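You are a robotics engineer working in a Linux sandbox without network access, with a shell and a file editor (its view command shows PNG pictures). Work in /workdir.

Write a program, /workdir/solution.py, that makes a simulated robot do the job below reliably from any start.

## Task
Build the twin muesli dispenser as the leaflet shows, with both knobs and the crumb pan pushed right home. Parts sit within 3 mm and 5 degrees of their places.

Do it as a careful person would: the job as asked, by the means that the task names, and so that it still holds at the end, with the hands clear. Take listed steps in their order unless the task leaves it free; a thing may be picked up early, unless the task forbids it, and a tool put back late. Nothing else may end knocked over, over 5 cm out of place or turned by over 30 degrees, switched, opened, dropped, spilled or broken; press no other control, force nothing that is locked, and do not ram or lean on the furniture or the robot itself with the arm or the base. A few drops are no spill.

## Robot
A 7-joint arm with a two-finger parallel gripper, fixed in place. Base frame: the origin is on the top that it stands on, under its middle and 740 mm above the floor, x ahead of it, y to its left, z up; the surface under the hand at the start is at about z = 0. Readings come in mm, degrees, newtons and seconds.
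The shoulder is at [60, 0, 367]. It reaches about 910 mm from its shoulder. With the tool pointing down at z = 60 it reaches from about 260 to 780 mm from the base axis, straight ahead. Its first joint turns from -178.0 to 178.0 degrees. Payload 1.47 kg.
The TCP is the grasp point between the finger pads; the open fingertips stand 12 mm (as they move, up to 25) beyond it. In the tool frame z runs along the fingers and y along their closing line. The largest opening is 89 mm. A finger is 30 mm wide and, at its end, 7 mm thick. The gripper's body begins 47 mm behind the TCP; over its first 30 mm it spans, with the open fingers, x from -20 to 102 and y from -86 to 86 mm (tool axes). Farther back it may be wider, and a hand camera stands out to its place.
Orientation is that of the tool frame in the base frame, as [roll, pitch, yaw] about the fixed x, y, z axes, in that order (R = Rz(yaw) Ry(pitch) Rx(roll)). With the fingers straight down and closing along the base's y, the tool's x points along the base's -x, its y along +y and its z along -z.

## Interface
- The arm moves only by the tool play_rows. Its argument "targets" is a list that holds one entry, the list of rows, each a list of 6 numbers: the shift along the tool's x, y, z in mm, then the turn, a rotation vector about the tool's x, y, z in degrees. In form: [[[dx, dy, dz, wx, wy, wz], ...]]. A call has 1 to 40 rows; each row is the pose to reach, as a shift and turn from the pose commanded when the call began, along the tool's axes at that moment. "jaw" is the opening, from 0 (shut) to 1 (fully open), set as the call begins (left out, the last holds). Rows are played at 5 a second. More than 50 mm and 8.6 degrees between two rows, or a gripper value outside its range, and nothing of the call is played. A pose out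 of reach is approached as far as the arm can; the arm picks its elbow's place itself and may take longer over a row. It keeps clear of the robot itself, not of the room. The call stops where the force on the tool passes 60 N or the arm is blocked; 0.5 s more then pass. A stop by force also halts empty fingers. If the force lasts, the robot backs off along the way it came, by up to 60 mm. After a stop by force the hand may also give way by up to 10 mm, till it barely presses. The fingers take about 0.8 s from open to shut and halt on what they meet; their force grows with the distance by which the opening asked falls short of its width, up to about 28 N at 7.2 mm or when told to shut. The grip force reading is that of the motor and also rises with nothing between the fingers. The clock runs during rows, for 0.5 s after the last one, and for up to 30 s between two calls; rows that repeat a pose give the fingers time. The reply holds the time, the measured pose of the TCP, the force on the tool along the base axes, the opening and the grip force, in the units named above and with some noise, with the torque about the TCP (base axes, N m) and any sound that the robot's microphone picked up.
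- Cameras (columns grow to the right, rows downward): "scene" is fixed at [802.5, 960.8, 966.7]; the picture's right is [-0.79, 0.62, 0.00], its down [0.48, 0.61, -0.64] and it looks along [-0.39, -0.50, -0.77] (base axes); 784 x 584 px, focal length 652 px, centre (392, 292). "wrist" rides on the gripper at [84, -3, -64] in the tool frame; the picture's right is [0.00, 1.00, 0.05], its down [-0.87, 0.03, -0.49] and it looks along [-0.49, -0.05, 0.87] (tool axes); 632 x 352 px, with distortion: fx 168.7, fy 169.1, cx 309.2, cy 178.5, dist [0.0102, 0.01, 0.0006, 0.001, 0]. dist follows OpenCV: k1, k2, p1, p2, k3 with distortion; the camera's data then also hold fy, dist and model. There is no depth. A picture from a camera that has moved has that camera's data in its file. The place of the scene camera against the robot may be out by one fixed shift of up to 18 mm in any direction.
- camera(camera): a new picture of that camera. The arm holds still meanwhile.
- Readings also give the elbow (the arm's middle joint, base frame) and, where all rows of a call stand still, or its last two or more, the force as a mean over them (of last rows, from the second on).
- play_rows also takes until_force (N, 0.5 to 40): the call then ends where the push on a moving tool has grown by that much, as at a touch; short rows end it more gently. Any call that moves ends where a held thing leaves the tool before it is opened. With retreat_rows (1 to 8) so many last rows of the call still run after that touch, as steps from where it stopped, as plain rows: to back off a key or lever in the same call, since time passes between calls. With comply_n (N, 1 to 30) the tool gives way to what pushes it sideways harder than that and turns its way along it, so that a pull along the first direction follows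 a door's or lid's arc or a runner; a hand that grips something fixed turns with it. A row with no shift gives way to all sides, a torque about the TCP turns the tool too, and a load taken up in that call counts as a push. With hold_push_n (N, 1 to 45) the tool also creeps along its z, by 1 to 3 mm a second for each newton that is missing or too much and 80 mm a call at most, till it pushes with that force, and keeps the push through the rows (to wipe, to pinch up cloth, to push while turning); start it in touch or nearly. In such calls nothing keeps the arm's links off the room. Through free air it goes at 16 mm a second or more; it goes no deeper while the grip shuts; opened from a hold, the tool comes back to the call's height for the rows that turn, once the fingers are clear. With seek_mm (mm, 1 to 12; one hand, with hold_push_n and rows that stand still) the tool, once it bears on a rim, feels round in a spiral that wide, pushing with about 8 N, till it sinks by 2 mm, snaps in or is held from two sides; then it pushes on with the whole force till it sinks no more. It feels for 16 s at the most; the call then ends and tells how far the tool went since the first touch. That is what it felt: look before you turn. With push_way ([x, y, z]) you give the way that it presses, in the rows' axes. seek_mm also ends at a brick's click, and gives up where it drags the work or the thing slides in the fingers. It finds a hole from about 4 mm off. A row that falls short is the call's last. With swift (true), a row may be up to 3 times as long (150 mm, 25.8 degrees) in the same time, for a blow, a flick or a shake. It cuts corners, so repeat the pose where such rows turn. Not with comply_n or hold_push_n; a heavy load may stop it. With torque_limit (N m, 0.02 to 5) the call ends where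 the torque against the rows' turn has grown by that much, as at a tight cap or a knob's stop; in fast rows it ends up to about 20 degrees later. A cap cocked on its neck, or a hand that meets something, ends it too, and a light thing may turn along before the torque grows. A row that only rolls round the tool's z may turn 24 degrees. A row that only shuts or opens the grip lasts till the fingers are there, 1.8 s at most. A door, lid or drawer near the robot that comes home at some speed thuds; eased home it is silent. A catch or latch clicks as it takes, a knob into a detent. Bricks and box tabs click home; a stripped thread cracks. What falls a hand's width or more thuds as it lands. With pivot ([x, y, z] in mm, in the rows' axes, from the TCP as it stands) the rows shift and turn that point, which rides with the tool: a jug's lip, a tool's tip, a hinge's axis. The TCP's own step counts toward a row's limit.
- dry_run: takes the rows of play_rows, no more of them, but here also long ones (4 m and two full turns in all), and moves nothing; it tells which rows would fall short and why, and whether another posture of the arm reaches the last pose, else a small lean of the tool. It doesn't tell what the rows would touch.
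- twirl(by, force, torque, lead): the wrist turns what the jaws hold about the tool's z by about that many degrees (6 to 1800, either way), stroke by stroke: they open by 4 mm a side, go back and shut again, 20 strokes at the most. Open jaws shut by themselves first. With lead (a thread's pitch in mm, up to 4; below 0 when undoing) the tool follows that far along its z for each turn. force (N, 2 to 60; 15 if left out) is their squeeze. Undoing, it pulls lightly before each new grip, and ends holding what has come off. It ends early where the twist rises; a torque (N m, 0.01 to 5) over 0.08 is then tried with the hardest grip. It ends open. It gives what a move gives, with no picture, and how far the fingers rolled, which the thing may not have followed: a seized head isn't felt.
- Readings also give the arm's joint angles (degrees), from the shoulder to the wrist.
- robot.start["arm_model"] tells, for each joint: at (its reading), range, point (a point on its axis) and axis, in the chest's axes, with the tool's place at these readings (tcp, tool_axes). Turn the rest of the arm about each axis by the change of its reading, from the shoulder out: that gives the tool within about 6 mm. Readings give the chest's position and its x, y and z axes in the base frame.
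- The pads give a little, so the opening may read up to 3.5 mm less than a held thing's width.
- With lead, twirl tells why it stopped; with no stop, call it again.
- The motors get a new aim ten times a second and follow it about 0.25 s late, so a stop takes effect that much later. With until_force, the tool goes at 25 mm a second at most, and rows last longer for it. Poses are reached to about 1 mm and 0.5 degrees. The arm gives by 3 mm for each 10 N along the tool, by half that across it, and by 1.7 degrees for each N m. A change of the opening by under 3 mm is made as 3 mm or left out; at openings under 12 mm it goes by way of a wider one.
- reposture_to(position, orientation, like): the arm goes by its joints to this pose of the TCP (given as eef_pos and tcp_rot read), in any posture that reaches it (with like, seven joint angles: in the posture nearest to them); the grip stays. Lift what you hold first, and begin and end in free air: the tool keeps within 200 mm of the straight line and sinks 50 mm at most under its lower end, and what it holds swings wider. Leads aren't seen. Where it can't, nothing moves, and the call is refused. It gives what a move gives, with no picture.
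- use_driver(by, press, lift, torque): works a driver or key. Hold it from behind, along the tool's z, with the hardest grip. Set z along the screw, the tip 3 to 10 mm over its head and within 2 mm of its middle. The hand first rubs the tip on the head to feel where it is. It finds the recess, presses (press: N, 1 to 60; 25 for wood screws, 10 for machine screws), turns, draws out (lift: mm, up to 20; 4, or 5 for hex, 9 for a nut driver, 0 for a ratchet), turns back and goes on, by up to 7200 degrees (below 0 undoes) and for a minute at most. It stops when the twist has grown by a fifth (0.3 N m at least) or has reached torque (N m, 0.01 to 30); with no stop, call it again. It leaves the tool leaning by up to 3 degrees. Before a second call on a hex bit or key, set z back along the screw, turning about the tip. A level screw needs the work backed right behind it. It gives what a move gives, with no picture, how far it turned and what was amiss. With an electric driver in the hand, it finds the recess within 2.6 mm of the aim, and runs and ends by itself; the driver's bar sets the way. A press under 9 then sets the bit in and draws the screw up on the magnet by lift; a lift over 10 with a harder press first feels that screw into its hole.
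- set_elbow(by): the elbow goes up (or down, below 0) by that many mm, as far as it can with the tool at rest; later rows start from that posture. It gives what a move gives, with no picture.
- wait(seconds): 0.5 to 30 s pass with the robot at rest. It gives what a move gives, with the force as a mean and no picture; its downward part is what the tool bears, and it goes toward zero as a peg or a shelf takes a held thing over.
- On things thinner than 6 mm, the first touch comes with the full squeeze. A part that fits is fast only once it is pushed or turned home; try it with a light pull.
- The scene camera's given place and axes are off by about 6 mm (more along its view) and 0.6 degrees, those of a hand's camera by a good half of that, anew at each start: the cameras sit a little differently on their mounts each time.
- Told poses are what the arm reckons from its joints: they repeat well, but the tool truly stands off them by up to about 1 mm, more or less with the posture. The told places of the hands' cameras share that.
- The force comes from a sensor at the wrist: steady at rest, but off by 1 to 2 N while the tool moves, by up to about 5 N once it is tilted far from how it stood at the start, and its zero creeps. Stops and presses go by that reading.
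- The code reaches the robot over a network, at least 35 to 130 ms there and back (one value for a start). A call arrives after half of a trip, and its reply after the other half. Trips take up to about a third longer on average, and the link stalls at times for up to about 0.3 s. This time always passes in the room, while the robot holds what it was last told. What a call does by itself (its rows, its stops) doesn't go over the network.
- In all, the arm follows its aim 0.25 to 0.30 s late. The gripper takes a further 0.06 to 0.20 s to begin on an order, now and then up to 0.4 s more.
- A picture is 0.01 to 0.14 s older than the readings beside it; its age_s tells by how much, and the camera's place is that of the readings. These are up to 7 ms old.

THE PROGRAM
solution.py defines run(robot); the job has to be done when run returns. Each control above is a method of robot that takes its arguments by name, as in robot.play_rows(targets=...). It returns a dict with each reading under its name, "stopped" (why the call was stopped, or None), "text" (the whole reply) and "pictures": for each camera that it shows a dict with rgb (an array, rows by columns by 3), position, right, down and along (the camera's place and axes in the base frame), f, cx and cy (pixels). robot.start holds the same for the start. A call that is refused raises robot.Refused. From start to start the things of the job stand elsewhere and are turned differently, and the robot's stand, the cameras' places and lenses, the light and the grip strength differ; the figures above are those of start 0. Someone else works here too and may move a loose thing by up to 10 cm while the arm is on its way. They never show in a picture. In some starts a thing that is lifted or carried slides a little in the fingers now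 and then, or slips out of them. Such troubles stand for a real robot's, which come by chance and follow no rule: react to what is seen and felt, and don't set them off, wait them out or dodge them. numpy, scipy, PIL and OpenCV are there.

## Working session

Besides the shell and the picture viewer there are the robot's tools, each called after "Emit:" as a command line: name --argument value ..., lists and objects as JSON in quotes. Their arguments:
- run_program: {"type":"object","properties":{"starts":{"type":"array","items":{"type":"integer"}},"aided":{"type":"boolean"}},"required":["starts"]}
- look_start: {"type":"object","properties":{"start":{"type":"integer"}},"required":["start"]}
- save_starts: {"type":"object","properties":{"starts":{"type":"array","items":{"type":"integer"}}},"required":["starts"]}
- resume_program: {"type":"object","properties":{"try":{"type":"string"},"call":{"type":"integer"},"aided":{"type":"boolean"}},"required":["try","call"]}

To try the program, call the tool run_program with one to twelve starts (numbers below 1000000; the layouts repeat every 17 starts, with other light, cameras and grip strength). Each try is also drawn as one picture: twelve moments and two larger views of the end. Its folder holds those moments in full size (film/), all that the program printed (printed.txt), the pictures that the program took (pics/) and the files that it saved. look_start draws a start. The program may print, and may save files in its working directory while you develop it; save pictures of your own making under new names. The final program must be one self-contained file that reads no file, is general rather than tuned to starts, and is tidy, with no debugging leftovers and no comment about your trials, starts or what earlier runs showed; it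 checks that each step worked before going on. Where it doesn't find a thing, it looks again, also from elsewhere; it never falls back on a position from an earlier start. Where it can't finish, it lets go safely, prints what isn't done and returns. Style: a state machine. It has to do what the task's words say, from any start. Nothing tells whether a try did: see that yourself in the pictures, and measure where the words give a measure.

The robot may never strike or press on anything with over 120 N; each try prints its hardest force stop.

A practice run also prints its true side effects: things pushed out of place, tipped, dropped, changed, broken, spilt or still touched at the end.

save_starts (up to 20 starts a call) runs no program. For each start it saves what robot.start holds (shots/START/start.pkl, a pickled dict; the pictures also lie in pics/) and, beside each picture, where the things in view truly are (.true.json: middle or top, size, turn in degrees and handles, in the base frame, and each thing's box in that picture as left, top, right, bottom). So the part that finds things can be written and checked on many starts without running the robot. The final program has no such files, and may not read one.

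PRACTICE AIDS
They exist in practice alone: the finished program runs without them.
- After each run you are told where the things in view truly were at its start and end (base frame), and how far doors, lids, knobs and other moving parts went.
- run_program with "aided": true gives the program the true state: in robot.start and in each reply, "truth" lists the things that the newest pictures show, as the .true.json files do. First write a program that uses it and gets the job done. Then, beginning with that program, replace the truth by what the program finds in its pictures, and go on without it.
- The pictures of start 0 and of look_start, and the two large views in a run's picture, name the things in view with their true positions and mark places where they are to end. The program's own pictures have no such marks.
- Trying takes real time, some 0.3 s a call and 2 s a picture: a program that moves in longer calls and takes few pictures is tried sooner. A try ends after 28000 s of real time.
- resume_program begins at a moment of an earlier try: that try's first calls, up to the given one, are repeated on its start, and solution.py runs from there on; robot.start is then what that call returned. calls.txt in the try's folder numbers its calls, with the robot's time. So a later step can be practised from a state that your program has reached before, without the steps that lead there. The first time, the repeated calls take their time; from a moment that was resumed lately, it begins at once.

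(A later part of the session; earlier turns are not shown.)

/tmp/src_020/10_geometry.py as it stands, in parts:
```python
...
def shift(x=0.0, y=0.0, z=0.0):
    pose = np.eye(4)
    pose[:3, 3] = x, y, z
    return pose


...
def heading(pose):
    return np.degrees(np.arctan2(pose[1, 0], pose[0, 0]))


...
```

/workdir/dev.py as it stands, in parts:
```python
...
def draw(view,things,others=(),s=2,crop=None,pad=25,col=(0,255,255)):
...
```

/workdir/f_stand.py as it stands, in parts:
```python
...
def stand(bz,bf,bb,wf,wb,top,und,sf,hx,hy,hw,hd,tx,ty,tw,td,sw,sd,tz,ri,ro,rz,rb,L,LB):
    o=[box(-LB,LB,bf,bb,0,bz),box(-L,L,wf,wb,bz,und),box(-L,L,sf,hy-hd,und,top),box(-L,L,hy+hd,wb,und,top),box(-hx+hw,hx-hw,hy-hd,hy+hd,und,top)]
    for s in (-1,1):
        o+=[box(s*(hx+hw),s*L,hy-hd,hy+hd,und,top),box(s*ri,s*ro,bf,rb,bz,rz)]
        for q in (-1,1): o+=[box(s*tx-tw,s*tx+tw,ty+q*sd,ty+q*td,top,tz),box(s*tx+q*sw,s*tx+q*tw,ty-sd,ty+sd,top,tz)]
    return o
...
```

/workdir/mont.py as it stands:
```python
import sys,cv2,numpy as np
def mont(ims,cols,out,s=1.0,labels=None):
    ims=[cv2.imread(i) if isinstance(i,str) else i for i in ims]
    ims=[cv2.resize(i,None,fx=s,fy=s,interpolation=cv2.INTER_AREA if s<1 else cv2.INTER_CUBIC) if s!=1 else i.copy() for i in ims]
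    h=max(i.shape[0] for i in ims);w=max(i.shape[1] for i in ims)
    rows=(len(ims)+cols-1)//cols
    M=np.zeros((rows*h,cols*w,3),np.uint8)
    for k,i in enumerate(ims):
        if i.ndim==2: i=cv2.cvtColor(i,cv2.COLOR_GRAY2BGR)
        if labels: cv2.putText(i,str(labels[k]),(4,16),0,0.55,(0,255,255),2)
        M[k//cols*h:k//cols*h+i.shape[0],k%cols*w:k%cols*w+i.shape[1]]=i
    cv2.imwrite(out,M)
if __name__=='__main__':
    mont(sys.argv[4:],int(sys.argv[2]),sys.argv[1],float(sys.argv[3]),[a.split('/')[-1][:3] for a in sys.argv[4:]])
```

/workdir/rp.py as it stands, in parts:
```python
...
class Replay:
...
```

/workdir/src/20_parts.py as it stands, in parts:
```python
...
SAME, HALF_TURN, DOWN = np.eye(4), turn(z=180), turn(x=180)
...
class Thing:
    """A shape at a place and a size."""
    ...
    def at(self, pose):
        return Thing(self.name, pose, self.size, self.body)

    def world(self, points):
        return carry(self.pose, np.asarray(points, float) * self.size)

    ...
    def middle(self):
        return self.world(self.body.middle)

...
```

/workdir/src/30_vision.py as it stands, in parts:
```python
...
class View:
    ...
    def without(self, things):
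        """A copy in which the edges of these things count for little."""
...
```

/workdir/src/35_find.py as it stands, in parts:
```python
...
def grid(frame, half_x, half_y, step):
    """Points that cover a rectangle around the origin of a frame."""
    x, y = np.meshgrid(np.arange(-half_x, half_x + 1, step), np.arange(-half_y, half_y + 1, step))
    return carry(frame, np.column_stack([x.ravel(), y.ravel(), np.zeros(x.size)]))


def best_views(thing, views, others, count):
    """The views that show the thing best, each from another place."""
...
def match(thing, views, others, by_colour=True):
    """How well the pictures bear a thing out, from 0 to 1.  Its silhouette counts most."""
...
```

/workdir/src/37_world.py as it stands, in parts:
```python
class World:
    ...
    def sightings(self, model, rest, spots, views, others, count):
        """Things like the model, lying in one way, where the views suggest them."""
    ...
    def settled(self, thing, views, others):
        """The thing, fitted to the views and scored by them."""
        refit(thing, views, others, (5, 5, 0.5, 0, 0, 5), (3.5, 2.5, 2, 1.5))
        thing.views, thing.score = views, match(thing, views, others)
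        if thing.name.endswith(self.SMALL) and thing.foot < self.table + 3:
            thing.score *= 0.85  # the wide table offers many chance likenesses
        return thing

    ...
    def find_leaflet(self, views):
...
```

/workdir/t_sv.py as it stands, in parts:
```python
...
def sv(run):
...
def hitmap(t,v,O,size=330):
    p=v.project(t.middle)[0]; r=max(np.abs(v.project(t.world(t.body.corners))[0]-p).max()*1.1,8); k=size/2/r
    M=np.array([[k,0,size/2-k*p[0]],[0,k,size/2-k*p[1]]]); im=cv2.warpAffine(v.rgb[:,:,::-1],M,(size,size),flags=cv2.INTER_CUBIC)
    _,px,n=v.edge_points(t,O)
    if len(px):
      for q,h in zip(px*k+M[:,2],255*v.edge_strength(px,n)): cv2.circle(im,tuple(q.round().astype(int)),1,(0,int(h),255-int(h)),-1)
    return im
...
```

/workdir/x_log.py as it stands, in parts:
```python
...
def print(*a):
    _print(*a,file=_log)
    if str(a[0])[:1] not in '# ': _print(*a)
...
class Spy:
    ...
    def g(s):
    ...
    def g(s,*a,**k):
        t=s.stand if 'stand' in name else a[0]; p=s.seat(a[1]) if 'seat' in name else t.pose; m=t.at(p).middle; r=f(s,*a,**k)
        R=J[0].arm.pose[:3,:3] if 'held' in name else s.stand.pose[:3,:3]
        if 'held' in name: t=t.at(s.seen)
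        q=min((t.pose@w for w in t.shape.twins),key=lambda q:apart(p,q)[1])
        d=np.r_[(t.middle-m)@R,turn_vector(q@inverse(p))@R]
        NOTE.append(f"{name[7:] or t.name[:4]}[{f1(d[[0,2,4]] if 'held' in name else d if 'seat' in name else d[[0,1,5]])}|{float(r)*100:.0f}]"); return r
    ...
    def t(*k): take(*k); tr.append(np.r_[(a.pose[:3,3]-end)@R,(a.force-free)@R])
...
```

View /workdir/runs/022_start38/film.png

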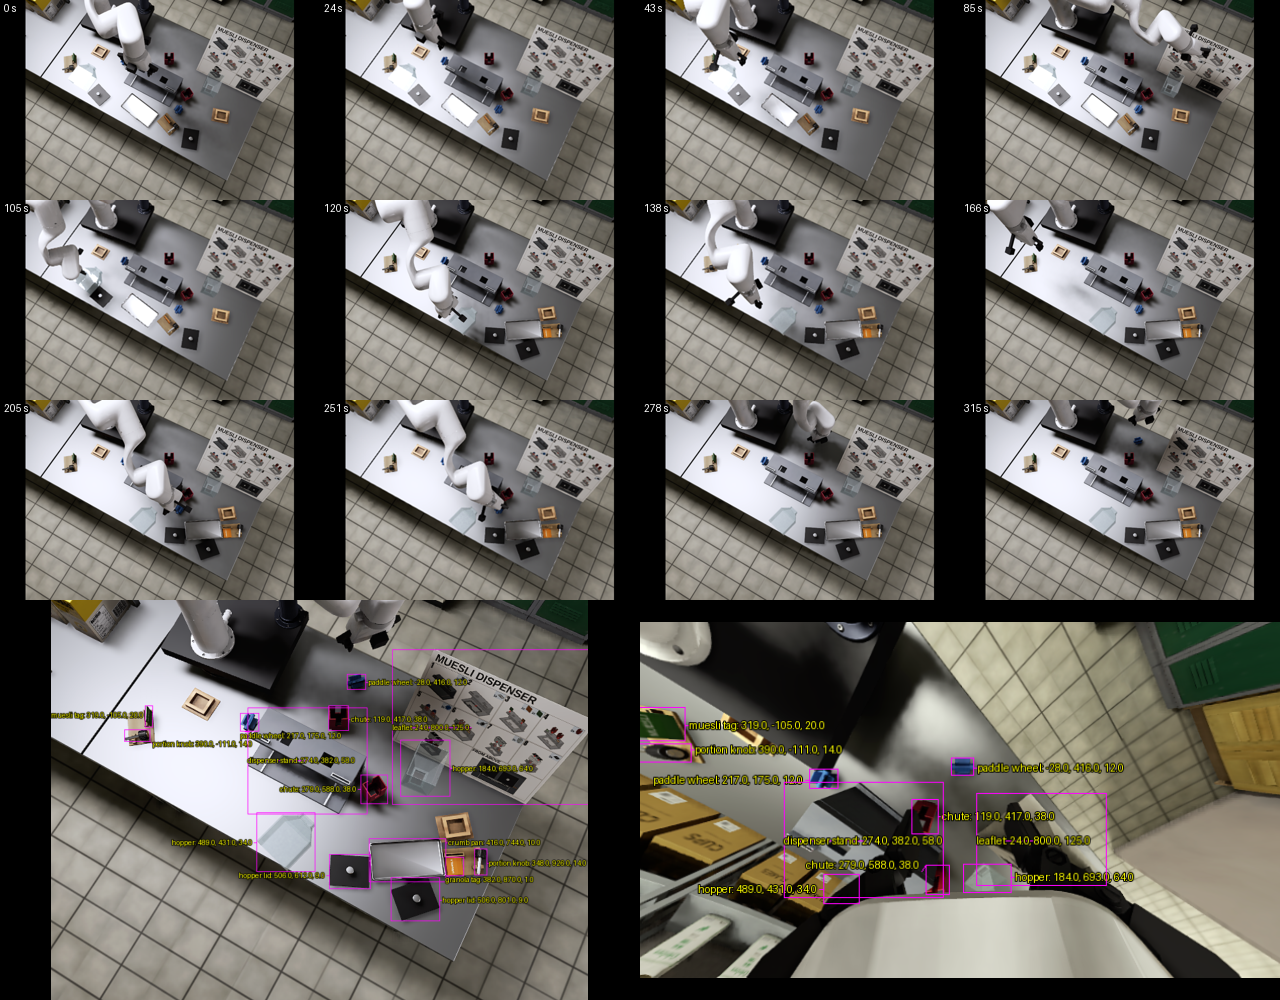

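```bash
cd /workdir; export OMP_NUM_THREADS=1 OPENBLAS_NUM_THREADS=1; cat t_sv.py t_find.py tr.py both.sh; cat src/30_vision.py; python3 rp.py 022_start38 -21 24 26 29 55 58
```

```text
from rp import *
def sv(run):
    R=Replay(run); ns=[n for n,x in R.shots.items() if x['state']=='survey']
    T=truths([R.shots[n]['truth'] for n in ns]); ns=ns[1:]; V=[R.view(n) for n in ns]; w,_=R.world(ns[-1])
    f=R.run+'/cal.pkl'
    if os.path.exists(f): w.stand.pose,w.stand.size,w.mounts['wrist']=pickle.load(open(f,'rb'))
    else: w.calibrate_wrist([v for v in V if v.camera=='wrist']); pickle.dump((w.stand.pose,w.stand.size,w.mounts['wrist']),open(f,'wb'))
    for x in T:
        if x.name=='hopper' and x.pose[2,2]<.5: x.pose=max([x,x.at(shift(*x.middle)@HALF_TURN@shift(*-x.middle)@x.pose)],key=lambda y:match(y,V,[])).pose
    return R,V,T,w
RUNS=[f'021_start{i}' for i in (34,35,36,37,38,39,42,46,47,48,49,50)]
if __name__=='__main__':
    for run in RUNS[int(sys.argv[1])::2]:
        R,V,T,w=sv(run); e,a=err(w.stand,T); st=[t for t in T if t.name=='stand'][0]
        print(run,len(V),e,round(a,1),round(w.stand.size-st.size,3),w.mounts['wrist'][:3,3],[f"{t['size']}" for x in R.shots.values() for t in x['truth'] or [] if t['name']=='leaflet'][:1])
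def hitmap(t,v,O,size=330):
    p=v.project(t.middle)[0]; r=max(np.abs(v.project(t.world(t.body.corners))[0]-p).max()*1.1,8); k=size/2/r
    M=np.array([[k,0,size/2-k*p[0]],[0,k,size/2-k*p[1]]]); im=cv2.warpAffine(v.rgb[:,:,::-1],M,(size,size),flags=cv2.INTER_CUBIC)
    _,px,n=v.edge_points(t,O)
    if len(px):
      for q,h in zip(px*k+M[:,2],255*v.edge_strength(px,n)): cv2.circle(im,tuple(q.round().astype(int)),1,(0,int(h),255-int(h)),-1)
    return im
def svw(run):
    R,V,T,w=sv(run); L,m=pickle.load(open(f'{R.run}/world.pkl','rb')); w.mounts.update(m); w.things=[Thing(*x) for x in L]; w.stand=w.things[0]; return R,V,T,w
from t_sv import *
import dev
def survey(run):
    R,V,T,w=sv(run); SC=[v for v in V if v.camera=='scene']; W=[v for v in V if v.camera=='wrist']; t=time.time(); print(run[-2:],end=': '); V=W+SC[-2:]
    def rep(n):
        k=w.STOCK[n]
        w.log=[x if isinstance(x,tuple) else (x.score,x) for x in w.log]; E=[err(g,T) for s,g in w.log[:k]]; print(n[:3],' '.join(f"{s*100:.0f}"+('' if length(e)<3.9 and a<4 else '?' if a==999 else f'({length(e):.0f},{a:.0f})') for (s,g),(e,a) in zip(w.log,E))+'/'+' '.join(f"{s*100:.0f}"+(str(w.stand.local(g.middle).round().astype(int)) if s>.5 else "") for s,g in w.log[k:k+1]),end=' ')
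    new=w.find_missing(V); print(' '.join(f'{g.name[:3]}{g.score*100:.0f}'+('' if length(err(g,T)[0])<4.5 and err(g,T)[1]<4 else f'({length(err(g,T)[0]):.0f},{err(g,T)[1]:.0f})') for g in new),w.missing(),end=' ')
    print('t',round(time.time()-t),flush=True)
    pickle.dump(([(x.name,x.pose,x.size) for x in w.things],w.mounts),open(f'{R.run}/world.pkl','wb'))
if __name__=='__main__':
    for r in (RUNS[int(sys.argv[1])::2] if sys.argv[1] in '01' else sys.argv[1:]): survey(r)
from dev import *
NAMES={'crumb pan':'pan','paddle wheel':'wheel','portion knob':'knob','hopper lid':'lid','dispenser stand':'stand','parts rest':'rest','hopper holder':'holder'}
def true_thing(t,size):
    n=NAMES.get(t['name'],t['name'])
    if n not in SHAPES: return None
    R=turn(z=t['yaw'])
    if n=='leaflet': size=t['size'][0]/443
    if n=='hopper' and t['tilt']>45:
        h=t['foot_top_z'][1]-t['foot_top_z'][0]; R=R@(turn(x=-90) if h<98*size else turn(y=90))
    if n=='holder' and t['tilt']>100: R=R@DOWN
    return Thing(n,shift(*t['centre'])@R@shift(*-SHAPES[n].body.middle*size),size)
def truths(lists):
    T={}
    for l in lists:
        for t in l or []: T[(t['name'],round(t['centre'][0]/30),round(t['centre'][1]/30))]=t
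    size=[t for t in T.values() if 'stand' in t['name']][0]['size'][0]/320
    out=[]
    for t in T.values():
        x=true_thing(t,size)
        if x and not any(o.name==x.name and length(o.middle-x.middle)<10 for o in out): out.append(x)
    return out
class Fake:
    def camera(s,camera): return dict(pictures={camera:s.pic})
def load(run):
    D=pickle.load(open(f'runs/{run}/survey.pkl','rb')); r=Fake(); r.start=D['start']; arm=Arm(r); V=[]
    for s in D['shots']:
        arm.pose,arm.joints,arm.gap,r.pic=s['pose'],s['joints'],s['gap'],s['pic']; V.append(arm.look(s['cam']))
    T=[s['truth'] for s in D['shots']]
    return arm,V,truths(T) if any(T) else None
def err(t,T):
    c=[x for x in T if x.name==t.name]
    if not c: return np.full(3,999.),999
    x=min(c,key=lambda x:length(x.middle-t.middle))
    return t.middle-x.middle,min(apart(t.pose@w,x.pose)[1] for w in t.shape.twins)
def loadw(run):
    arm,V,T=load(run); L,m=pickle.load(open(f'runs/{run}/world.pkl','rb')); arm.mounts.update(m)
    w=World(arm.mounts); w.things=[Thing(*x) for x in L]; w.stand=w.things[0]; return arm,V,T,w
def patch(v,t,size=150,pad=1.25):
    p=v.project(t.middle)[0]; r=max(length(v.project(t.world(t.body.corners))[0]-p).max()*pad,8); k=size/2/r
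    return cv2.warpAffine(v.rgb[:,:,::-1],np.array([[k,0,size/2-k*p[0]],[0,k,size/2-k*p[1]]]),(size,size),flags=cv2.INTER_CUBIC)
def topview(things,centre,half=260,size=420,extra=()):
    im=np.full((size,size,3),255,np.uint8); k=size/2/half
    P=lambda p:np.rint(np.stack([(p[:,1]-centre[1])*k+size/2,(p[:,0]-centre[0])*k+size/2],1)).astype(np.int32)
    col=dict(chute=(0,0,220),wheel=(220,80,0),hopper=(180,180,0),rest=(0,150,200),holder=(0,150,200),hand=(0,160,0))
    for t in [PEDESTAL,*things,*extra]:
        for s in t.body.solids: cv2.polylines(im,[cv2.convexHull(P(t.world(s)))],True,col.get(t.name,(60,60,60)),1,cv2.LINE_AA)
    cv2.circle(im,tuple(map(int,P(np.array([[60.,0]]))[0])),int(50*k),(0,0,0),2); return im
def world_of(i):
    g=sorted(glob.glob(f'runs/*_start{i}/survey.pkl'))
    if g: arm,V,T=load(g[0].split('/')[1])
    else:
        r=Fake(); r.start=pickle.load(open(f'runs/021_start{i+34}/log.pkl','rb'))['start']; arm=Arm(r)
        T=[Thing(*x) for x in pickle.load(open(f'runs/021_start{i+34}/world.pkl','rb'))[0]]
    st=[t for t in T if t.name=='stand'][0]
    for t in T:
        if i%17==8 and t.name=='hopper' and t.pose[2,2]<.5: t.pose=shift(*t.middle)@HALF_TURN@shift(*-t.middle)@t.pose
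    if not any(t.name=='leaflet' for t in T): T.append(Thing('leaflet',st.pose@shift(378,289),1))
    return arm,T,st
export OMP_NUM_THREADS=1 OPENBLAS_NUM_THREADS=1
s=$1; shift
python3 $s 0 "$@" > /tmp/f0.txt 2>&1 & python3 $s 1 "$@" > /tmp/f1.txt 2>&1; wait; cat /tmp/f0.txt /tmp/f1.txt
# --------------------------------------------------------------------------
# Pictures and edge fitting
# --------------------------------------------------------------------------

# Colours, by the logs of red over green, of blue over green, and of green over its surroundings.
HUES = {
    "red": lambda red, blue, light: ramp(red, 0.4, 0.7) * ramp(red + 2 * blue, -0.1, 0.3),
    "blue": lambda red, blue, light: ramp(blue - red, 0.45, 0.8) * ramp(blue, 0.05, 0.2),
    "green": lambda red, blue, light: ramp(-red, 0.05, 0.25) * ramp(-blue, 0.1, 0.35),
    "orange": lambda red, blue, light: ramp(red, 0.25, 0.6) * ramp(-blue, 0.2, 0.5),
    "wood": lambda red, blue, light: ramp(red, -0.02, 0.08) * ramp(-blue, 0.1, 0.25),
    "dark": lambda red, blue, light: ramp(-light, 0.15, 0.6) * 0.45,
}


def sample(image, pixels):
    """Bilinear values of an image at an array of pixels of any shape."""
    flat = pixels.reshape(-1, 2).astype(np.float32)
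    padded = np.vstack([flat, np.zeros((-len(flat) % 1024 or 1024, 2), np.float32)])
    values = cv2.remap(image, padded.reshape(-1, 1024, 2), None, cv2.INTER_LINEAR,
                       borderMode=cv2.BORDER_REPLICATE)
    return values.reshape(len(padded), -1)[:len(flat)].reshape(pixels.shape[:-1] + image.shape[2:])


def ramp(values, start, end):
    return np.clip((values - start) / (end - start), 0, 1)


class View:
    """One picture.  `mounts` holds the corrections to the cameras' told places."""

    SLANTS = 12

    def __init__(self, picture, camera, mounts, robot_parts):
        self.camera, self.mounts, self.robot_parts = camera, mounts, robot_parts
        self.told = placed(picture["position"], [picture["right"], picture["down"], picture["along"]])
        self.focal = picture["f"]
        self.lens = np.array([(self.focal, 0, picture["cx"]),
                              (0, picture.get("fy", self.focal), picture["cy"]), (0, 0, 1)], float)
        self.extent = picture["rgb"].shape[1::-1]
        maps = cv2.initUndistortRectifyMap(self.lens, np.array(picture.get("dist", [0] * 5), float),
                                           None, self.lens, self.extent, cv2.CV_32FC1)
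        self.rgb = cv2.remap(np.ascontiguousarray(picture["rgb"], np.uint8), *maps, cv2.INTER_CUBIC,
                             borderMode=cv2.BORDER_REPLICATE)
        self.tone = cv2.GaussianBlur(np.sqrt((self.rgb + np.float32(10)) * 255), (0, 0), 0.55)
        self.hues = {}

    @property
    def eye(self):
        return (self.told @ self.mounts[self.camera])[:3, 3]

    @property
    def matrix(self):
        return self.lens @ inverse(self.told @ self.mounts[self.camera])[:3]

    def project(self, points):
        """The points' pixels, and which of them lie in the picture."""
        rays = carry(self.matrix, points)
        pixels = rays[..., :2] / np.maximum(rays[..., 2:], 1.0)
        inside = ((pixels > 5) & (pixels + 6 < self.extent)).all(-1) & (rays[..., 2] > 15)
        return pixels, inside & (length(pixels - self.lens[:2, 2]) < 1.5 * self.focal)

    def sees(self, points, things):
        """Which points are in the picture and hidden neither by the robot nor by the things."""
        seen = self.project(points)[1]
        for blocker in [*things, *self.robot_parts]:
            if seen.any() and not (blocker.shape and blocker.shape.clear):
                seen[seen] = ~blocker.hides(points[seen], self.eye)
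        return seen

    def detail(self, points):
        """Pixels per mm at these points."""
        return self.focal / length(points - self.eye)

    def edge_points(self, thing, others=()):
        """Indices, pixels and pixel normals of the thing's edge points that are in sight."""
        outline = thing.shape.outline
        index = np.flatnonzero(outline.showing(thing.local(self.eye)))
        points = thing.world(outline.points[index])
        pixels = self.project(points)[0]
        along = self.project(thing.world(outline.points[index] + outline.ways[index]))[0] - pixels
        seen = length(along) > 0.3 * self.detail(points)
        seen &= self.sees(points, [thing, *(other for other in others if other is not thing)])
        return index[seen], pixels[seen], unit(along[seen]) @ [[0, 1], [-1, 0]]

    def hue(self, name):
        """How well each pixel has this colour, from 0 to 1."""
        if name not in self.hues:
            logs = 2 * np.log(self.tone)
            chroma = logs[..., ::2] - logs[..., 1:2]
            red, blue = np.moveaxis(chroma - np.median(chroma[::8, ::8], (0, 1)), -1, 0)
            light = logs[..., 1] - cv2.blur(logs[..., 1], (61, 61))
            self.hues[name] = HUES[name](red, blue, light).astype(np.float32)
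        return self.hues[name]

    def hue_near(self, name, points):
        """The same for the best patch close to each of these points."""
        patches = cv2.dilate(cv2.blur(self.hue(name), (5, 5)), np.ones((15, 15), np.uint8))
        return sample(patches, self.project(points)[0])

    def lines(self):
        """For each slant, how clearly an edge runs that way through each pixel (0 to 255)."""
        x, y = np.meshgrid(*[np.arange(-4.0, 5)] * 2)
        slopes = []
        for angle in np.arange(self.SLANTS) * np.pi / self.SLANTS:
            along, across = x * np.cos(angle) + y * np.sin(angle), y * np.cos(angle) - x * np.sin(angle)
            kernel = across * np.exp(-along**2 / 8 - across**2 / 0.9)
            slope = cv2.filter2D(self.tone, -1, kernel / np.sum(kernel * across))
            slopes.append(np.sqrt(cv2.transform(slope * slope, np.ones((1, 3)))))
        steepest = np.max(slopes, 0)
        noise = np.clip(3 * np.percentile(steepest[::4, ::4], 35), 1.5, 4)
        return np.array([
            255 * slope**2 / (slope**2 + noise**2) * (slope > 0.88 * steepest)
            * (slope > 0.75 * cv2.dilate(slope, np.ones((3, 3), np.uint8))) for slope in slopes], np.uint8)

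    def near_lines(self):
        """The same, widened by some pixels and less what mere clutter would give."""
        wide = [cv2.GaussianBlur(cv2.dilate(lines, np.ones((3, 3), np.uint8)), (0, 0), 1.3)
                for lines in self.lines]
        return np.array([(lines - 0.6 * cv2.blur(lines, (21, 21))) / 2 for lines in wide], np.int8)

    def cells(self, columns, rows, right, down):
        """The flat indices into `lines` for edges that run (right, down) at these pixels."""
        slants = cv2.phase(right, down).reshape(right.shape) * np.float32(self.SLANTS / np.pi) + 0.5
        width, height = self.extent
        index = slants.astype(np.int32) % self.SLANTS * height + np.clip(rows + 0.5, 0, height - 1).astype(np.int32)
        return index * width + np.clip(columns + 0.5, 0, width - 1).astype(np.int32)

    def edge_strength(self, pixels, normals):
        """How clearly an edge runs through or right beside each pixel, from 0 to 1."""
        columns, rows = np.moveaxis(pixels + np.multiply.outer((-0.6, 0, 0.6), normals), -1, 0)
        return self.lines.take(self.cells(columns, rows, -normals[:, 1], normals[:, 0].copy())).max(0) / 255

    def without(self, things):
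        """A copy in which the edges of these things count for little."""
        known = np.zeros(self.lines.shape, np.uint8)
        for thing in things:
            index, _, normals = self.edge_points(thing, things)
            if len(index):
                outline, share = thing.shape.outline, np.linspace(-0.5, 0.5, 15)[:, None, None]
                points = outline.points[index] + share * outline.ways[index] * outline.spans[index, None]
                columns, rows = np.moveaxis(self.project(thing.world(points))[0], -1, 0)
                known.put(self.cells(columns, rows, -normals[:, 1], normals[:, 0].copy()), 1)
        known |= np.roll(known, 1, 0) | np.roll(known, -1, 0)
        known = np.array([cv2.dilate(layer, np.ones((3, 3), np.uint8)) for layer in known], bool)
        rest = copy.copy(self)
        rest.lines = np.where(known, np.minimum(self.lines, 70), self.lines)
        rest.near_lines = np.where(known, np.minimum(self.near_lines, 15), self.near_lines)
        return rest

    def nearest_edges(self, pixels, normals, reach):
        """Per pixel: how far along its normal the likeliest edge is, and how clear (0 to 1)."""
        across = np.arange(-np.ceil(reach) - 1.5, np.ceil(reach) + 1.6, 0.5)
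        tangents = normals @ [[0, 1], [-1, 0]]
        grid = (pixels[:, None, None] + across[:, None, None] * normals[:, None, None]
                + np.arange(-3, 3.1, 1.5)[:, None] * tangents[:, None, None])
        profile = sample(self.tone, grid).mean(2)
        slope = length(profile[:, 2:] - profile[:, :-2])
        before, here, after = slope[:, :-2], slope[:, 1:-1], slope[:, 2:]
        offsets = across[2:-2] + 0.25 * (after - before) / np.maximum(2 * here - before - after, 1e-3)
        floor = np.maximum(3.0, 0.3 * cv2.dilate(slope, np.ones((1, 13), np.uint8))[:, 1:-1])
        clear = np.where((here >= before) & (here > after), here**2 / (here**2 + floor**2), 0)
        best = np.argmax(clear * np.exp(-(offsets / reach) ** 2), 1)
        rows = np.arange(len(pixels))
        return np.clip(offsets[rows, best], -2 * reach, 2 * reach), clear[rows, best]


def fit_edges(pairs, others, apply, spreads, reaches):
    """Draws the edges of (thing, view) pairs onto those in the pictures.

    `apply(values)` sets the unknowns, `spreads` says how far each may be off,
    and `reaches` lists the search width in pixels for each round.
    """
    steps = np.diag(np.array(spreads, float))[np.flatnonzero(spreads)]
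    amounts = np.zeros(len(steps))
    for reach in reaches:
        apply(amounts @ steps)
        matches, errors, weights = [], [], []
        for thing, view in pairs:
            index, pixels, normals = view.edge_points(thing, others)
            if len(index):
                offsets, clear = view.nearest_edges(pixels, normals, reach)
                matches.append((thing, view, index, pixels, normals))
                errors.append(offsets)
                weights.append(clear**2)
        if not matches:
            break
        errors, weights, columns = np.concatenate(errors), np.concatenate(weights), []
        weights /= max(1, weights.sum() / 40 / len(matches))  # points on one edge err alike
        for step in steps:
            apply(amounts @ steps + step * 1e-3)
            columns.append(np.concatenate([
                np.sum((view.project(thing.world(thing.shape.outline.points[index]))[0] - pixels)
                       * normals, 1) for thing, view, index, pixels, normals in matches]) * 1e3)
        slopes, change = np.column_stack(columns), np.zeros(len(steps))
        for _ in range(4):
            robust = weights / (1 + ((errors - slopes @ change) / (0.4 * reach)) ** 2) ** 2
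            change = np.linalg.solve(slopes.T * robust @ slopes + np.eye(len(steps)),
                                     slopes.T * robust @ errors - amounts)
        amounts = amounts + change
    apply(amounts @ steps)
```

View /workdir/v/a.png

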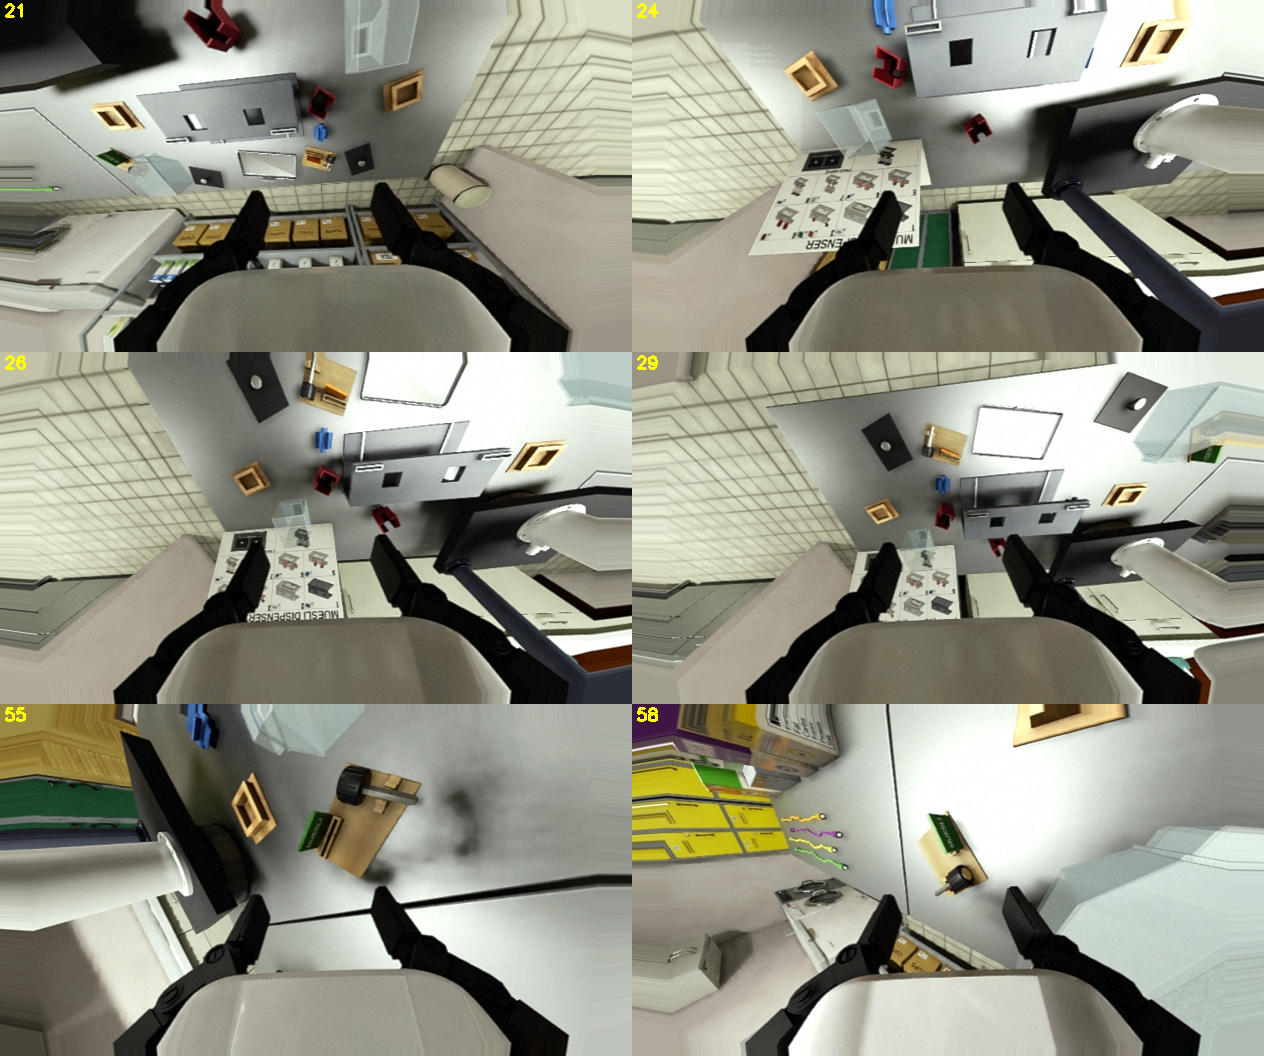

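```bash
cd /workdir; export OMP_NUM_THREADS=1 OPENBLAS_NUM_THREADS=1; cat dev.py; cat src/20_parts.py; cat > t.py <<'E'
from t_sv import *
R=Replay('022_start38')
for n in (40,48,55,62):
    w,_=R.world(n); print(n,R.shots[n]['pose'][:3,3].round(),[(t.name,t.middle.round().tolist(),round(t.pose[2,2],1)) for t in w.things if t.name in('hopper','knob')])
E
python3 t.py
```

```text
import glob,pickle,json,os,sys,time,types
import numpy as np, cv2
from mont import mont
np.set_printoptions(precision=2,suppress=True,linewidth=200)
def source(): return '\n\n'.join(open(f).read() for f in sorted(glob.glob('/workdir/src/*.py')))
for _f in sorted(glob.glob('/workdir/src/*.py')): exec(compile(open(_f).read(),_f,'exec'),globals())
def loadpic(png):
    d={k:(np.array(v) if isinstance(v,list) else v) for k,v in json.load(open(png[:-4]+'.json')).items()}
    d['rgb']=cv2.imread(png)[:,:,::-1].copy(); return d
def draw(view,things,others=(),s=2,crop=None,pad=25,col=(0,255,255)):
    im=cv2.resize(view.rgb[:,:,::-1],None,fx=s,fy=s,interpolation=cv2.INTER_CUBIC); al=[]
    for t in things:
        _,px,n=view.edge_points(t,others); al.append(px)
        for p in ((px+.5)*s-.5).round().astype(int): im[p[1]:p[1]+1+(s>2.5),p[0]:p[0]+1+(s>2.5)]=col
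    al=np.vstack(al) if al else []
    if crop and len(al):
        lo=np.maximum(al.min(0)-pad,0); hi=al.max(0)+pad
        im=im[int(lo[1]*s):int(hi[1]*s),int(lo[0]*s):int(hi[0]*s)]
    return im
def drawfit(view,things,others=(),size=420,pad=12):
    al=np.vstack([view.edge_points(t,others)[1] for t in things])
    if not len(al): return np.zeros((10,10,3),np.uint8)
    return draw(view,things,others,min(6,size/(np.ptp(al,axis=0).max()+2*pad)),True,pad)
# --------------------------------------------------------------------------
# The things on the table, at nominal size
# --------------------------------------------------------------------------

# A way to hold a part.  `frame` is the place between the pads (y: the closing
# line, z: along the fingers), about whose y the tool may lean.  `bites` are
# the lengths by which the fingertips may pass that place, the best first.
Grip = namedtuple("Grip", "frame width bites cost")

SAME, HALF_TURN, DOWN = np.eye(4), turn(z=180), turn(x=180)


class Shape:
    """One kind of thing.

    `twins` are the turns that leave it looking the same, `rests` the ways in
    which it can lie (the usual one first), and `hue` names its colour.
    """

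    def __init__(self, solids, spacing, twins=(SAME,), rests=(SAME,), grips=(), hue=None, clear=False):
        self.body = Body(solids)
        self.twins, self.grips, self.hue, self.clear = twins, grips, hue, clear
        self.rests = [shift(z=-carry(rest, self.body.corners)[:, 2].min())
                      @ shift(*-carry(rest, self.body.middle)[:2]) @ rest for rest in rests]
        self.outline = Outline(self.body, spacing)
        self.skin = self.body.skin(max(4.0, 1.4 * spacing))
        cloud = np.random.default_rng(0).uniform(self.skin.min(0), self.skin.max(0), (600, 3))
        self.core = cloud[self.body.distance(cloud) < 0][:60]


def stand_shape():
    solids = [box(-160, 160, -85, 85, 0, 8.5), box(-160, 160, 60, 70.5, 8.5, 111.6),
              box(-160, 160, -36, -8, 111.6, 125), box(-160, 160, 26, 70.5, 111.6, 125),
              box(-48, 48, -8, 26, 111.6, 125)]
    for side in (-1, 1):
        solids += [box(side * 88, side * 160, -8, 26, 111.6, 125),
                   box(side * 106.7, side * 112.7, -85, 58, 8.5, 16.5)]
        solids += [wall + (side * 128.2, -25, 0)
                   for wall in walls((28.7, 5.6, 125), (28.7, 5.6, 137), 3)]
    return Shape(solids, 4)


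def pan_shape():
    rim = loft(oblong(104, 54, 4.5), oblong(100, 50, 4.5), oblong(105, 55, 14), oblong(102.5, 52.5, 14))
    solids = [box(-104, 104, -54, 54, 0, 4.5), box(-25, 25, -54.5, -50.5, 2, 36.3)]
    solids += [rim[rim[:, axis] * side > 0] for axis in (0, 1) for side in (-1, 1)]
    return Shape(solids, 2.5, grips=[Grip(shift(0, -52.5, 27) @ DOWN, 4, (10, 4), 0)])


def tag_shape(hue):
    solids = [loft(oblong(24, 1.2, 0), oblong(25, 2, 2), oblong(25, 2, 45))]
    grips = [Grip(shift(x, 0, 38) @ DOWN, 4, (15, 8, 3), abs(x)) for x in (0, -12, 12, -24, 24)]
    grips += [Grip(shift(z=35) @ turn(z=90) @ DOWN, 50, (10,), 30)]
    grips += [Grip(shift(0, y, 38) @ turn(z=90) @ DOWN, 50, (3, 2, 1), 40) for y in (-11, 11)]
    return Shape(solids, 1.5, (SAME, HALF_TURN), (SAME, turn(x=90)), grips, hue)


def chute_shape():
    solids = [loft(oblong(17.4, 14.4, 0), oblong(19.4, 16.4, 3), oblong(19.4, 16.4, 24)),
              box(-28, 28, -23, 23, 24, 27)]
    for side in (-1, 1):
        solids += [box(side * 25, side * 28, -23, 23, 24, 94), box(-28, 28, side * 20, side * 23, 24, 45.5)]
        solids += [box(end * 8.6, end * 28, side * 20, side * 23, 45.5, 94) for end in (-1, 1)]
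    grips = [Grip(shift(z=76) @ turn(z=90) @ DOWN, 56, (16, 6, -4), 0), Grip(shift(z=76) @ DOWN, 46, (16, 6, -4), 3)]
    grips += [Grip(shift(26.5, 0, 86) @ turn(z=90) @ DOWN, 3, (10, 4), 20),
              Grip(shift(0, 21.5, 86) @ DOWN, 3, (10, 4), 20)]
    return Shape(solids, 2, (SAME, HALF_TURN), (SAME, turn(x=90), turn(y=90), DOWN), grips, "red")


def wheel_shape():
    """Its axle lies along y."""
    solids = [carry(turn(x=90), loft(circle(8, -28), circle(8, 28)))]
    solids += [carry(turn(y=angle), box(-22.5, 22.5, -18.5, 18.5, -1.5, 1.5)) for angle in (0, 60, 120)]
    twins = [turn(y=angle) @ end for angle in range(0, 360, 60) for end in (SAME, HALF_TURN)]
    grips = [Grip(DOWN, 56, (11, 8), 0), Grip(turn(x=90), 40.5, (11, 5), 20),
             Grip(turn(y=30) @ shift(z=18) @ turn(z=90) @ DOWN, 3, (6, 3), 25)]
    return Shape(solids, 2, twins, (SAME, turn(x=90)), grips, "blue")


def knob_shape():
    """Its shaft points along y, from the outer face of its head."""
    shaft = carry(turn(z=30), loft(circle(4.6, 24, 6), circle(4.6, 67, 6), circle(2.7, 72, 6)))
    solids = [loft(circle(9, 0), circle(9, 0.8)), loft(circle(15.5, 0.8), circle(15.5, 24)), shaft]
    grips = [Grip(shift(y=y) @ turn(y=roll) @ turn(z=90) @ DOWN, 31.5, (9, 5), cost + abs(roll) / 10)
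             for roll in (0, -15, 15, 30) for y, cost in ((3, 0), (12, 10))]
    return Shape([carry(turn(x=-90), solid) for solid in solids], 1.5,
                 [turn(y=angle) for angle in range(0, 360, 60)], (SAME, turn(x=90)), grips, "dark")


def hopper_shape():
    solids = [box(-24.4, 24.4, -19.4, 19.4, 0, 17), loft(oblong(24.4, 19.4, 17), oblong(55, 42.5, 48.5))]
    solids += walls((55, 42.5, 48.5), (55, 42.5, 149), 3)
    grips = [Grip(shift(x, 41, 134) @ DOWN, 3, (15, 6), abs(x) / 3) for x in (0, -20, 20)]
    grips += [Grip(shift(53.5, y, 134) @ turn(z=90) @ DOWN, 3, (15, 6), 4 + abs(y) / 3) for y in (0, -12, 12)]
    grips += [Grip(shift(z=-4) @ turn(z=angle), width, (14, 6), 20) for angle, width in ((0, 38.8), (90, 48.8))]
    return Shape(solids, 2.5, (SAME, HALF_TURN), (SAME, turn(x=90), turn(y=90)), grips, clear=True)


def lid_shape():
    solids = [loft(oblong(49.3, 36.8, 0), oblong(51.3, 38.8, 2), oblong(51.3, 38.8, 8)),
              box(-57, 57, -44.5, 44.5, 8, 11),
              loft(circle(6, 11), circle(6, 22)), loft(circle(11, 22), circle(11, 33))]
    grips = [Grip(shift(z=27.5) @ turn(z=angle) @ DOWN, 22, (11, 5), 0) for angle in range(0, 180, 15)]
    return Shape(solids, 2, (SAME, HALF_TURN), grips=grips)


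def rest_shape():
    solids = [box(-56.5, 56.5, -40, 40, 0, 6), box(-53.2, -25.2, 19.2, 28.4, 6, 17),
              box(-53.2, -44.2, 19.2, 28.4, 17, 23), box(-34.2, -25.2, 19.2, 28.4, 17, 23)]
    solids += [wall + (25.7, -20.3, 0) for wall in walls((28.6, 5.6, 6), (28.6, 5.6, 18), 3)]
    return Shape(solids, 3, hue="wood")


def holder_shape():
    solids = [box(-50, 50, -40, 40, 0, 5.5)] + walls((35.5, 30.8, 5.5), (35.5, 30.8, 23), 10.3)
    return Shape(solids, 3, (SAME, HALF_TURN), (SAME, DOWN), hue="wood")


SHAPES = {
    "stand": stand_shape(), "pan": pan_shape(),
    "muesli tag": tag_shape("green"), "granola tag": tag_shape("orange"),
    "chute": chute_shape(), "wheel": wheel_shape(), "knob": knob_shape(),
    "hopper": hopper_shape(), "lid": lid_shape(), "rest": rest_shape(), "holder": holder_shape(),
    "leaflet": Shape([loft(oblong(221.5, 101.5, 0), oblong(221.5, 1.5, 280))], 8, (SAME, HALF_TURN)),
}

# The leaflet's steps.  Each part has its `seat` on the stand (x: to the right as
# seen from the front, y: to the back) and goes `into` another.  Where the hand has
# no room at the seat, it sets the part down `short` of it, to the front.  The
# `legs` lead from there out into the open; the part comes in along them.
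Step = namedtuple("Step", "label part seat into legs short", defaults=[0])
SIDES = (("left", -68), ("right", 68))
STEPS = [
    Step("crumb pan", "pan", shift(0, 5, 8.5), "stand", [(0, 0, 22), (0, -60, 0)], 55),
    Step("muesli tag", "muesli tag", shift(-128.2, -25, 125), "stand", [(0, 0, 26)]),
    Step("granola tag", "granola tag", shift(128.2, -25, 125), "stand", [(0, 0, 26)]),
    *[Step(f"{side} chute", "chute", shift(x, 9, 101), "stand", [(0, 0, 38)]) for side, x in SIDES],
    *[Step(f"{side} wheel", "wheel", shift(x, 9, 154.5), f"{side} chute", [(0, 0, 76)]) for side, x in SIDES],
    *[Step(f"{side} knob", "knob", shift(x, -42, 154.5), f"{side} wheel", [(0, -56, 0)]) for side, x in SIDES],
    *[Step(f"{side} hopper", "hopper", shift(x, 9, 181), f"{side} chute", [(0, 0, 28)]) for side, x in SIDES],
    *[Step(f"{side} lid", "lid", shift(x, 9, 322), f"{side} hopper", [(0, 0, 22)]) for side, x in SIDES],
]
# The parts that are pushed home, and the point on each that takes the push.
PUSH_POINTS = {"pan": (0, -54.5, 20), "knob": (0, 0, 0)}


class Thing:
    """A shape at a place and a size."""

    def __init__(self, name, pose, size=1.0, body=None):
        self.name, self.pose, self.size = name, pose, size
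        self.shape = SHAPES.get(name)
        self.body = body or self.shape.body
        self.views, self.score = [], 0  # the best pictures of it at this place, and how well they show it

    def at(self, pose):
        return Thing(self.name, pose, self.size, self.body)

    def world(self, points):
        return carry(self.pose, np.asarray(points, float) * self.size)

    def local(self, points):
        return carry(inverse(self.pose), points) / self.size

    def frame(self, nominal):
        """Where a pose that is given on the nominal shape lies."""
        return self.pose @ shift(*nominal[:3, 3] * (self.size - 1)) @ nominal

    @property
    def middle(self):
        return self.world(self.body.middle)

    @property
    def foot(self):
        return self.world(self.body.corners)[:, 2].min()

    def hides(self, points, eye):
        """Which of the points it hides from the eye."""
        rays, middle = unit(points - eye), self.middle - eye
        near = length(middle - (rays @ middle)[:, None] * rays) < self.body.radius * self.size
        if near.any():
            near[near] = self.body.hides(self.local(points[near]), self.local(eye))
        return near
40 [101. 756. 272.] [('hopper', [186.0, 692.0, 63.0], np.float64(1.0)), ('hopper', [103.0, -42.0, 33.0], np.float64(0.0)), ('knob', [389.0, -110.0, 13.0], np.float64(1.0)), ('knob', [479.0, 587.0, 13.0], np.float64(1.0))]
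48 [206. -51. 169.] [('hopper', [186.0, 692.0, 63.0], np.float64(1.0)), ('hopper', [103.0, -42.0, 33.0], np.float64(0.0)), ('knob', [389.0, -110.0, 13.0], np.float64(1.0)), ('knob', [479.0, 587.0, 13.0], np.float64(1.0))]
55 [ 325. -180.   89.] [('hopper', [186.0, 692.0, 63.0], np.float64(1.0)), ('knob', [389.0, -110.0, 13.0], np.float64(1.0)), ('knob', [479.0, 587.0, 13.0], np.float64(1.0)), ('hopper', [100.0, -33.0, 33.0], np.float64(0.0))]
62 [451. 536. 119.] [('hopper', [186.0, 692.0, 63.0], np.float64(1.0)), ('knob', [389.0, -110.0, 13.0], np.float64(1.0)), ('knob', [479.0, 587.0, 13.0], np.float64(1.0)), ('hopper', [100.0, -33.0, 33.0], np.float64(0.0))]
```

```bash
cd /workdir; export OMP_NUM_THREADS=1 OPENBLAS_NUM_THREADS=1; cat > t.py <<'E'
from t_sv import *
R,V,T,w=sv('022_start38')
w2,_=R.world(40); O=[t for t in w2.things if t.name not in('hopper','knob') and 'tag' not in t.name]
H=[t for t in T if t.name=='hopper']; ims=[]
VV=[v.without(O) for v in V]
for h in H:
    b=best_views(h,VV,O,6); s0=match(h,b,O); g=w2.settled(h.at(h.pose),b,O); print(h.middle,h.pose[2,:3],round(s0,2),round(g.score,2),g.middle-h.middle,[V.index(next(x for x in V if x.rgb is v.rgb)) for v in b])
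    if h.pose[2,2]<.5: ims+=[hitmap(g,v,O,300) for v in b]
model=Thing('hopper',SAME,w2.stand.size); spots=grid(w2.stand.pose@shift(y=30),650,320,5)
for rest in model.shape.rests:
    t=time.time(); f=w2.sightings(model,rest,spots,VV,O,10); print([(x.middle[:2].round().astype(int).tolist(),round(x.score*100)) for x in f],time.time()-t)
f=[t for t in w2.things if t.name=='hopper'][1]; b=best_views(f,VV,O,6); ims+=[hitmap(f,v,O,300) for v in b[:2]]
mont(ims,4,'v/a.png')
E
python3 t.py
```

```text
[395.  13.  34.] [ 0. -1.  0.] 0.38 0.38 [ 0.21  0.08 -0.03] [16, 15, 5, 14, 6, 4]
[184. 693.  64.] [0. 0. 1.] 0.48 0.5 [ 0.91 -0.5  -0.1 ] [16, 1, 9, 10, 12, 0]
[([185, 693], 52), ([185, 693], 50), ([198, 681], 24), ([549, 977], 20), ([133, 699], 18), ([-34, 213], 20), ([84, 698], 26), ([140, 706], 18), ([306, 805], 10), ([216, 10], 13)] 4.850560665130615
[([395, 13], 39), ([534, 1007], 27), ([512, 999], 24), ([531, 979], 25), ([135, 710], 21), ([600, 977], 17), ([625, 967], 18), ([107, -44], 37), ([410, -12], 18)] 7.406176805496216
[([137, 701], 21), ([512, 1000], 23), ([397, 19], 21), ([608, 1003], 17), ([126, -54], 14), ([545, 978], 21), ([370, 997], 25), ([583, 825], 16)] 7.471690654754639
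```

View /workdir/v/a.png

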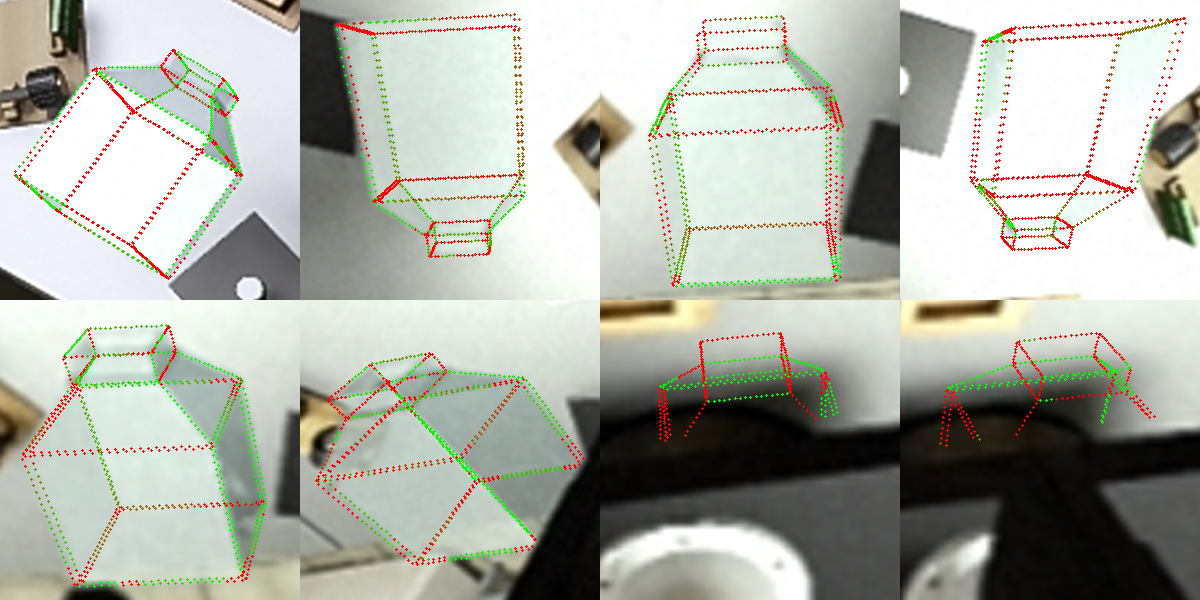

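```bash
cd /workdir; export OMP_NUM_THREADS=1 OPENBLAS_NUM_THREADS=1; cat > t.py <<'E'
from t_sv import *
ims=[]
for run in ('022_start38','022_start34'):
    R,V,T,w=sv(run); n=[n for n,x in R.shots.items() if x['state']!='survey'][0]
    w2,_=R.world(n); L=[t for t in T if t.name=='leaflet'][0]
    w2.things=[t for t in w2.things if t.name in('stand','chute','wheel','lid')]
    w2.find_leaflet(V); print(L.middle,L.size,heading(L.pose),match(L,V,w2.things),[(round(s,2),b.middle.round().tolist(),round(b.size,2)) for s,b in w2.log[:3]])
    b=w2.log[0][1]
    ims+=[draw(v,[b],w2.things,.66) for v in best_views(b,V,[],3)]
mont(ims,3,'v/a.png')
E
python3 t.py; cut -c1-250 runs/022_start39/log.txt | grep -v "grasp>CARR\|release>" | awk 'NR<4 || /None|APPR:|INSERT:|recover|insp|shifted/'
```

```text
[ 24. 800. 125.] 0.9435665914221218 85.0 0.5464395688264387 [(np.float64(0.56), [15.0, 818.0, 135.0], np.float64(1.02)), (np.float64(0.55), [14.0, 820.0, 136.0], np.float64(1.03)), (np.float64(0.54), [2.0, 834.0, 145.0], np.float64(1.09))]
[ 52. 719. 133.] 0.9548532731376975 82.0 0.41504707485978826 [(np.float64(0.56), [48.0, 713.0, 130.0], np.float64(0.93)), (np.float64(0.54), [40.0, 737.0, 144.0], np.float64(1.03)), (np.float64(0.52), [46.0, 718.0, 133.0], np.float64(0.95))]
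#43 survey>SEAR   cpu7
#76 search>CHOO hopper:1mm|50 hopper:0mm|42 missing []  cpu110
#76 choose>APPR == crumb pan cost 11 w4 lean 0,0 
#81 approach>None  
#81 recover>CHOO  
#611 insert>None off -0.6,-0.6,14 creep(11 Fmax 0.7,0.4,4.3) creep(11 Fmax 0.3,1.2,4.2) creep(11 Fmax 0.4,0.4,4.1) creep(11 Fmax 0.4,0.3,2.6) creep(11 Fmax 0.5,1.4,4.4) creep(13 Fmax 0.1,0.5,3.9) creep(11 Fmax 0.6,0.5,4.1) creep(11 Fmax 0.7,0.4,4.4) 
INSERT: the hopper does not go in
#614 recover>CARR  
the left chute may have shifted
the right wheel may have shifted
the right knob may have shifted
the left lid may have shifted
the right lid may have shifted
#810 inspect>FINI  stand[0.1,0.6,-0.1|77] seated[-0.7,-1.7,0.7,0.2,-0.3,-0.3|73] seated[0.4,-0.1,0.3,1.3,-0.8,-0.4|72] seated[-0.1,0.6,0.7,-1.1,-1.2,-0.4|72] seated[-0.2,0.2,4.2,-0.4,-0.4,0.8|44] seated[-0.1,-0.4,0,-0.1,-0.2,-0.6|44] seated[0.9,-0.1,
```

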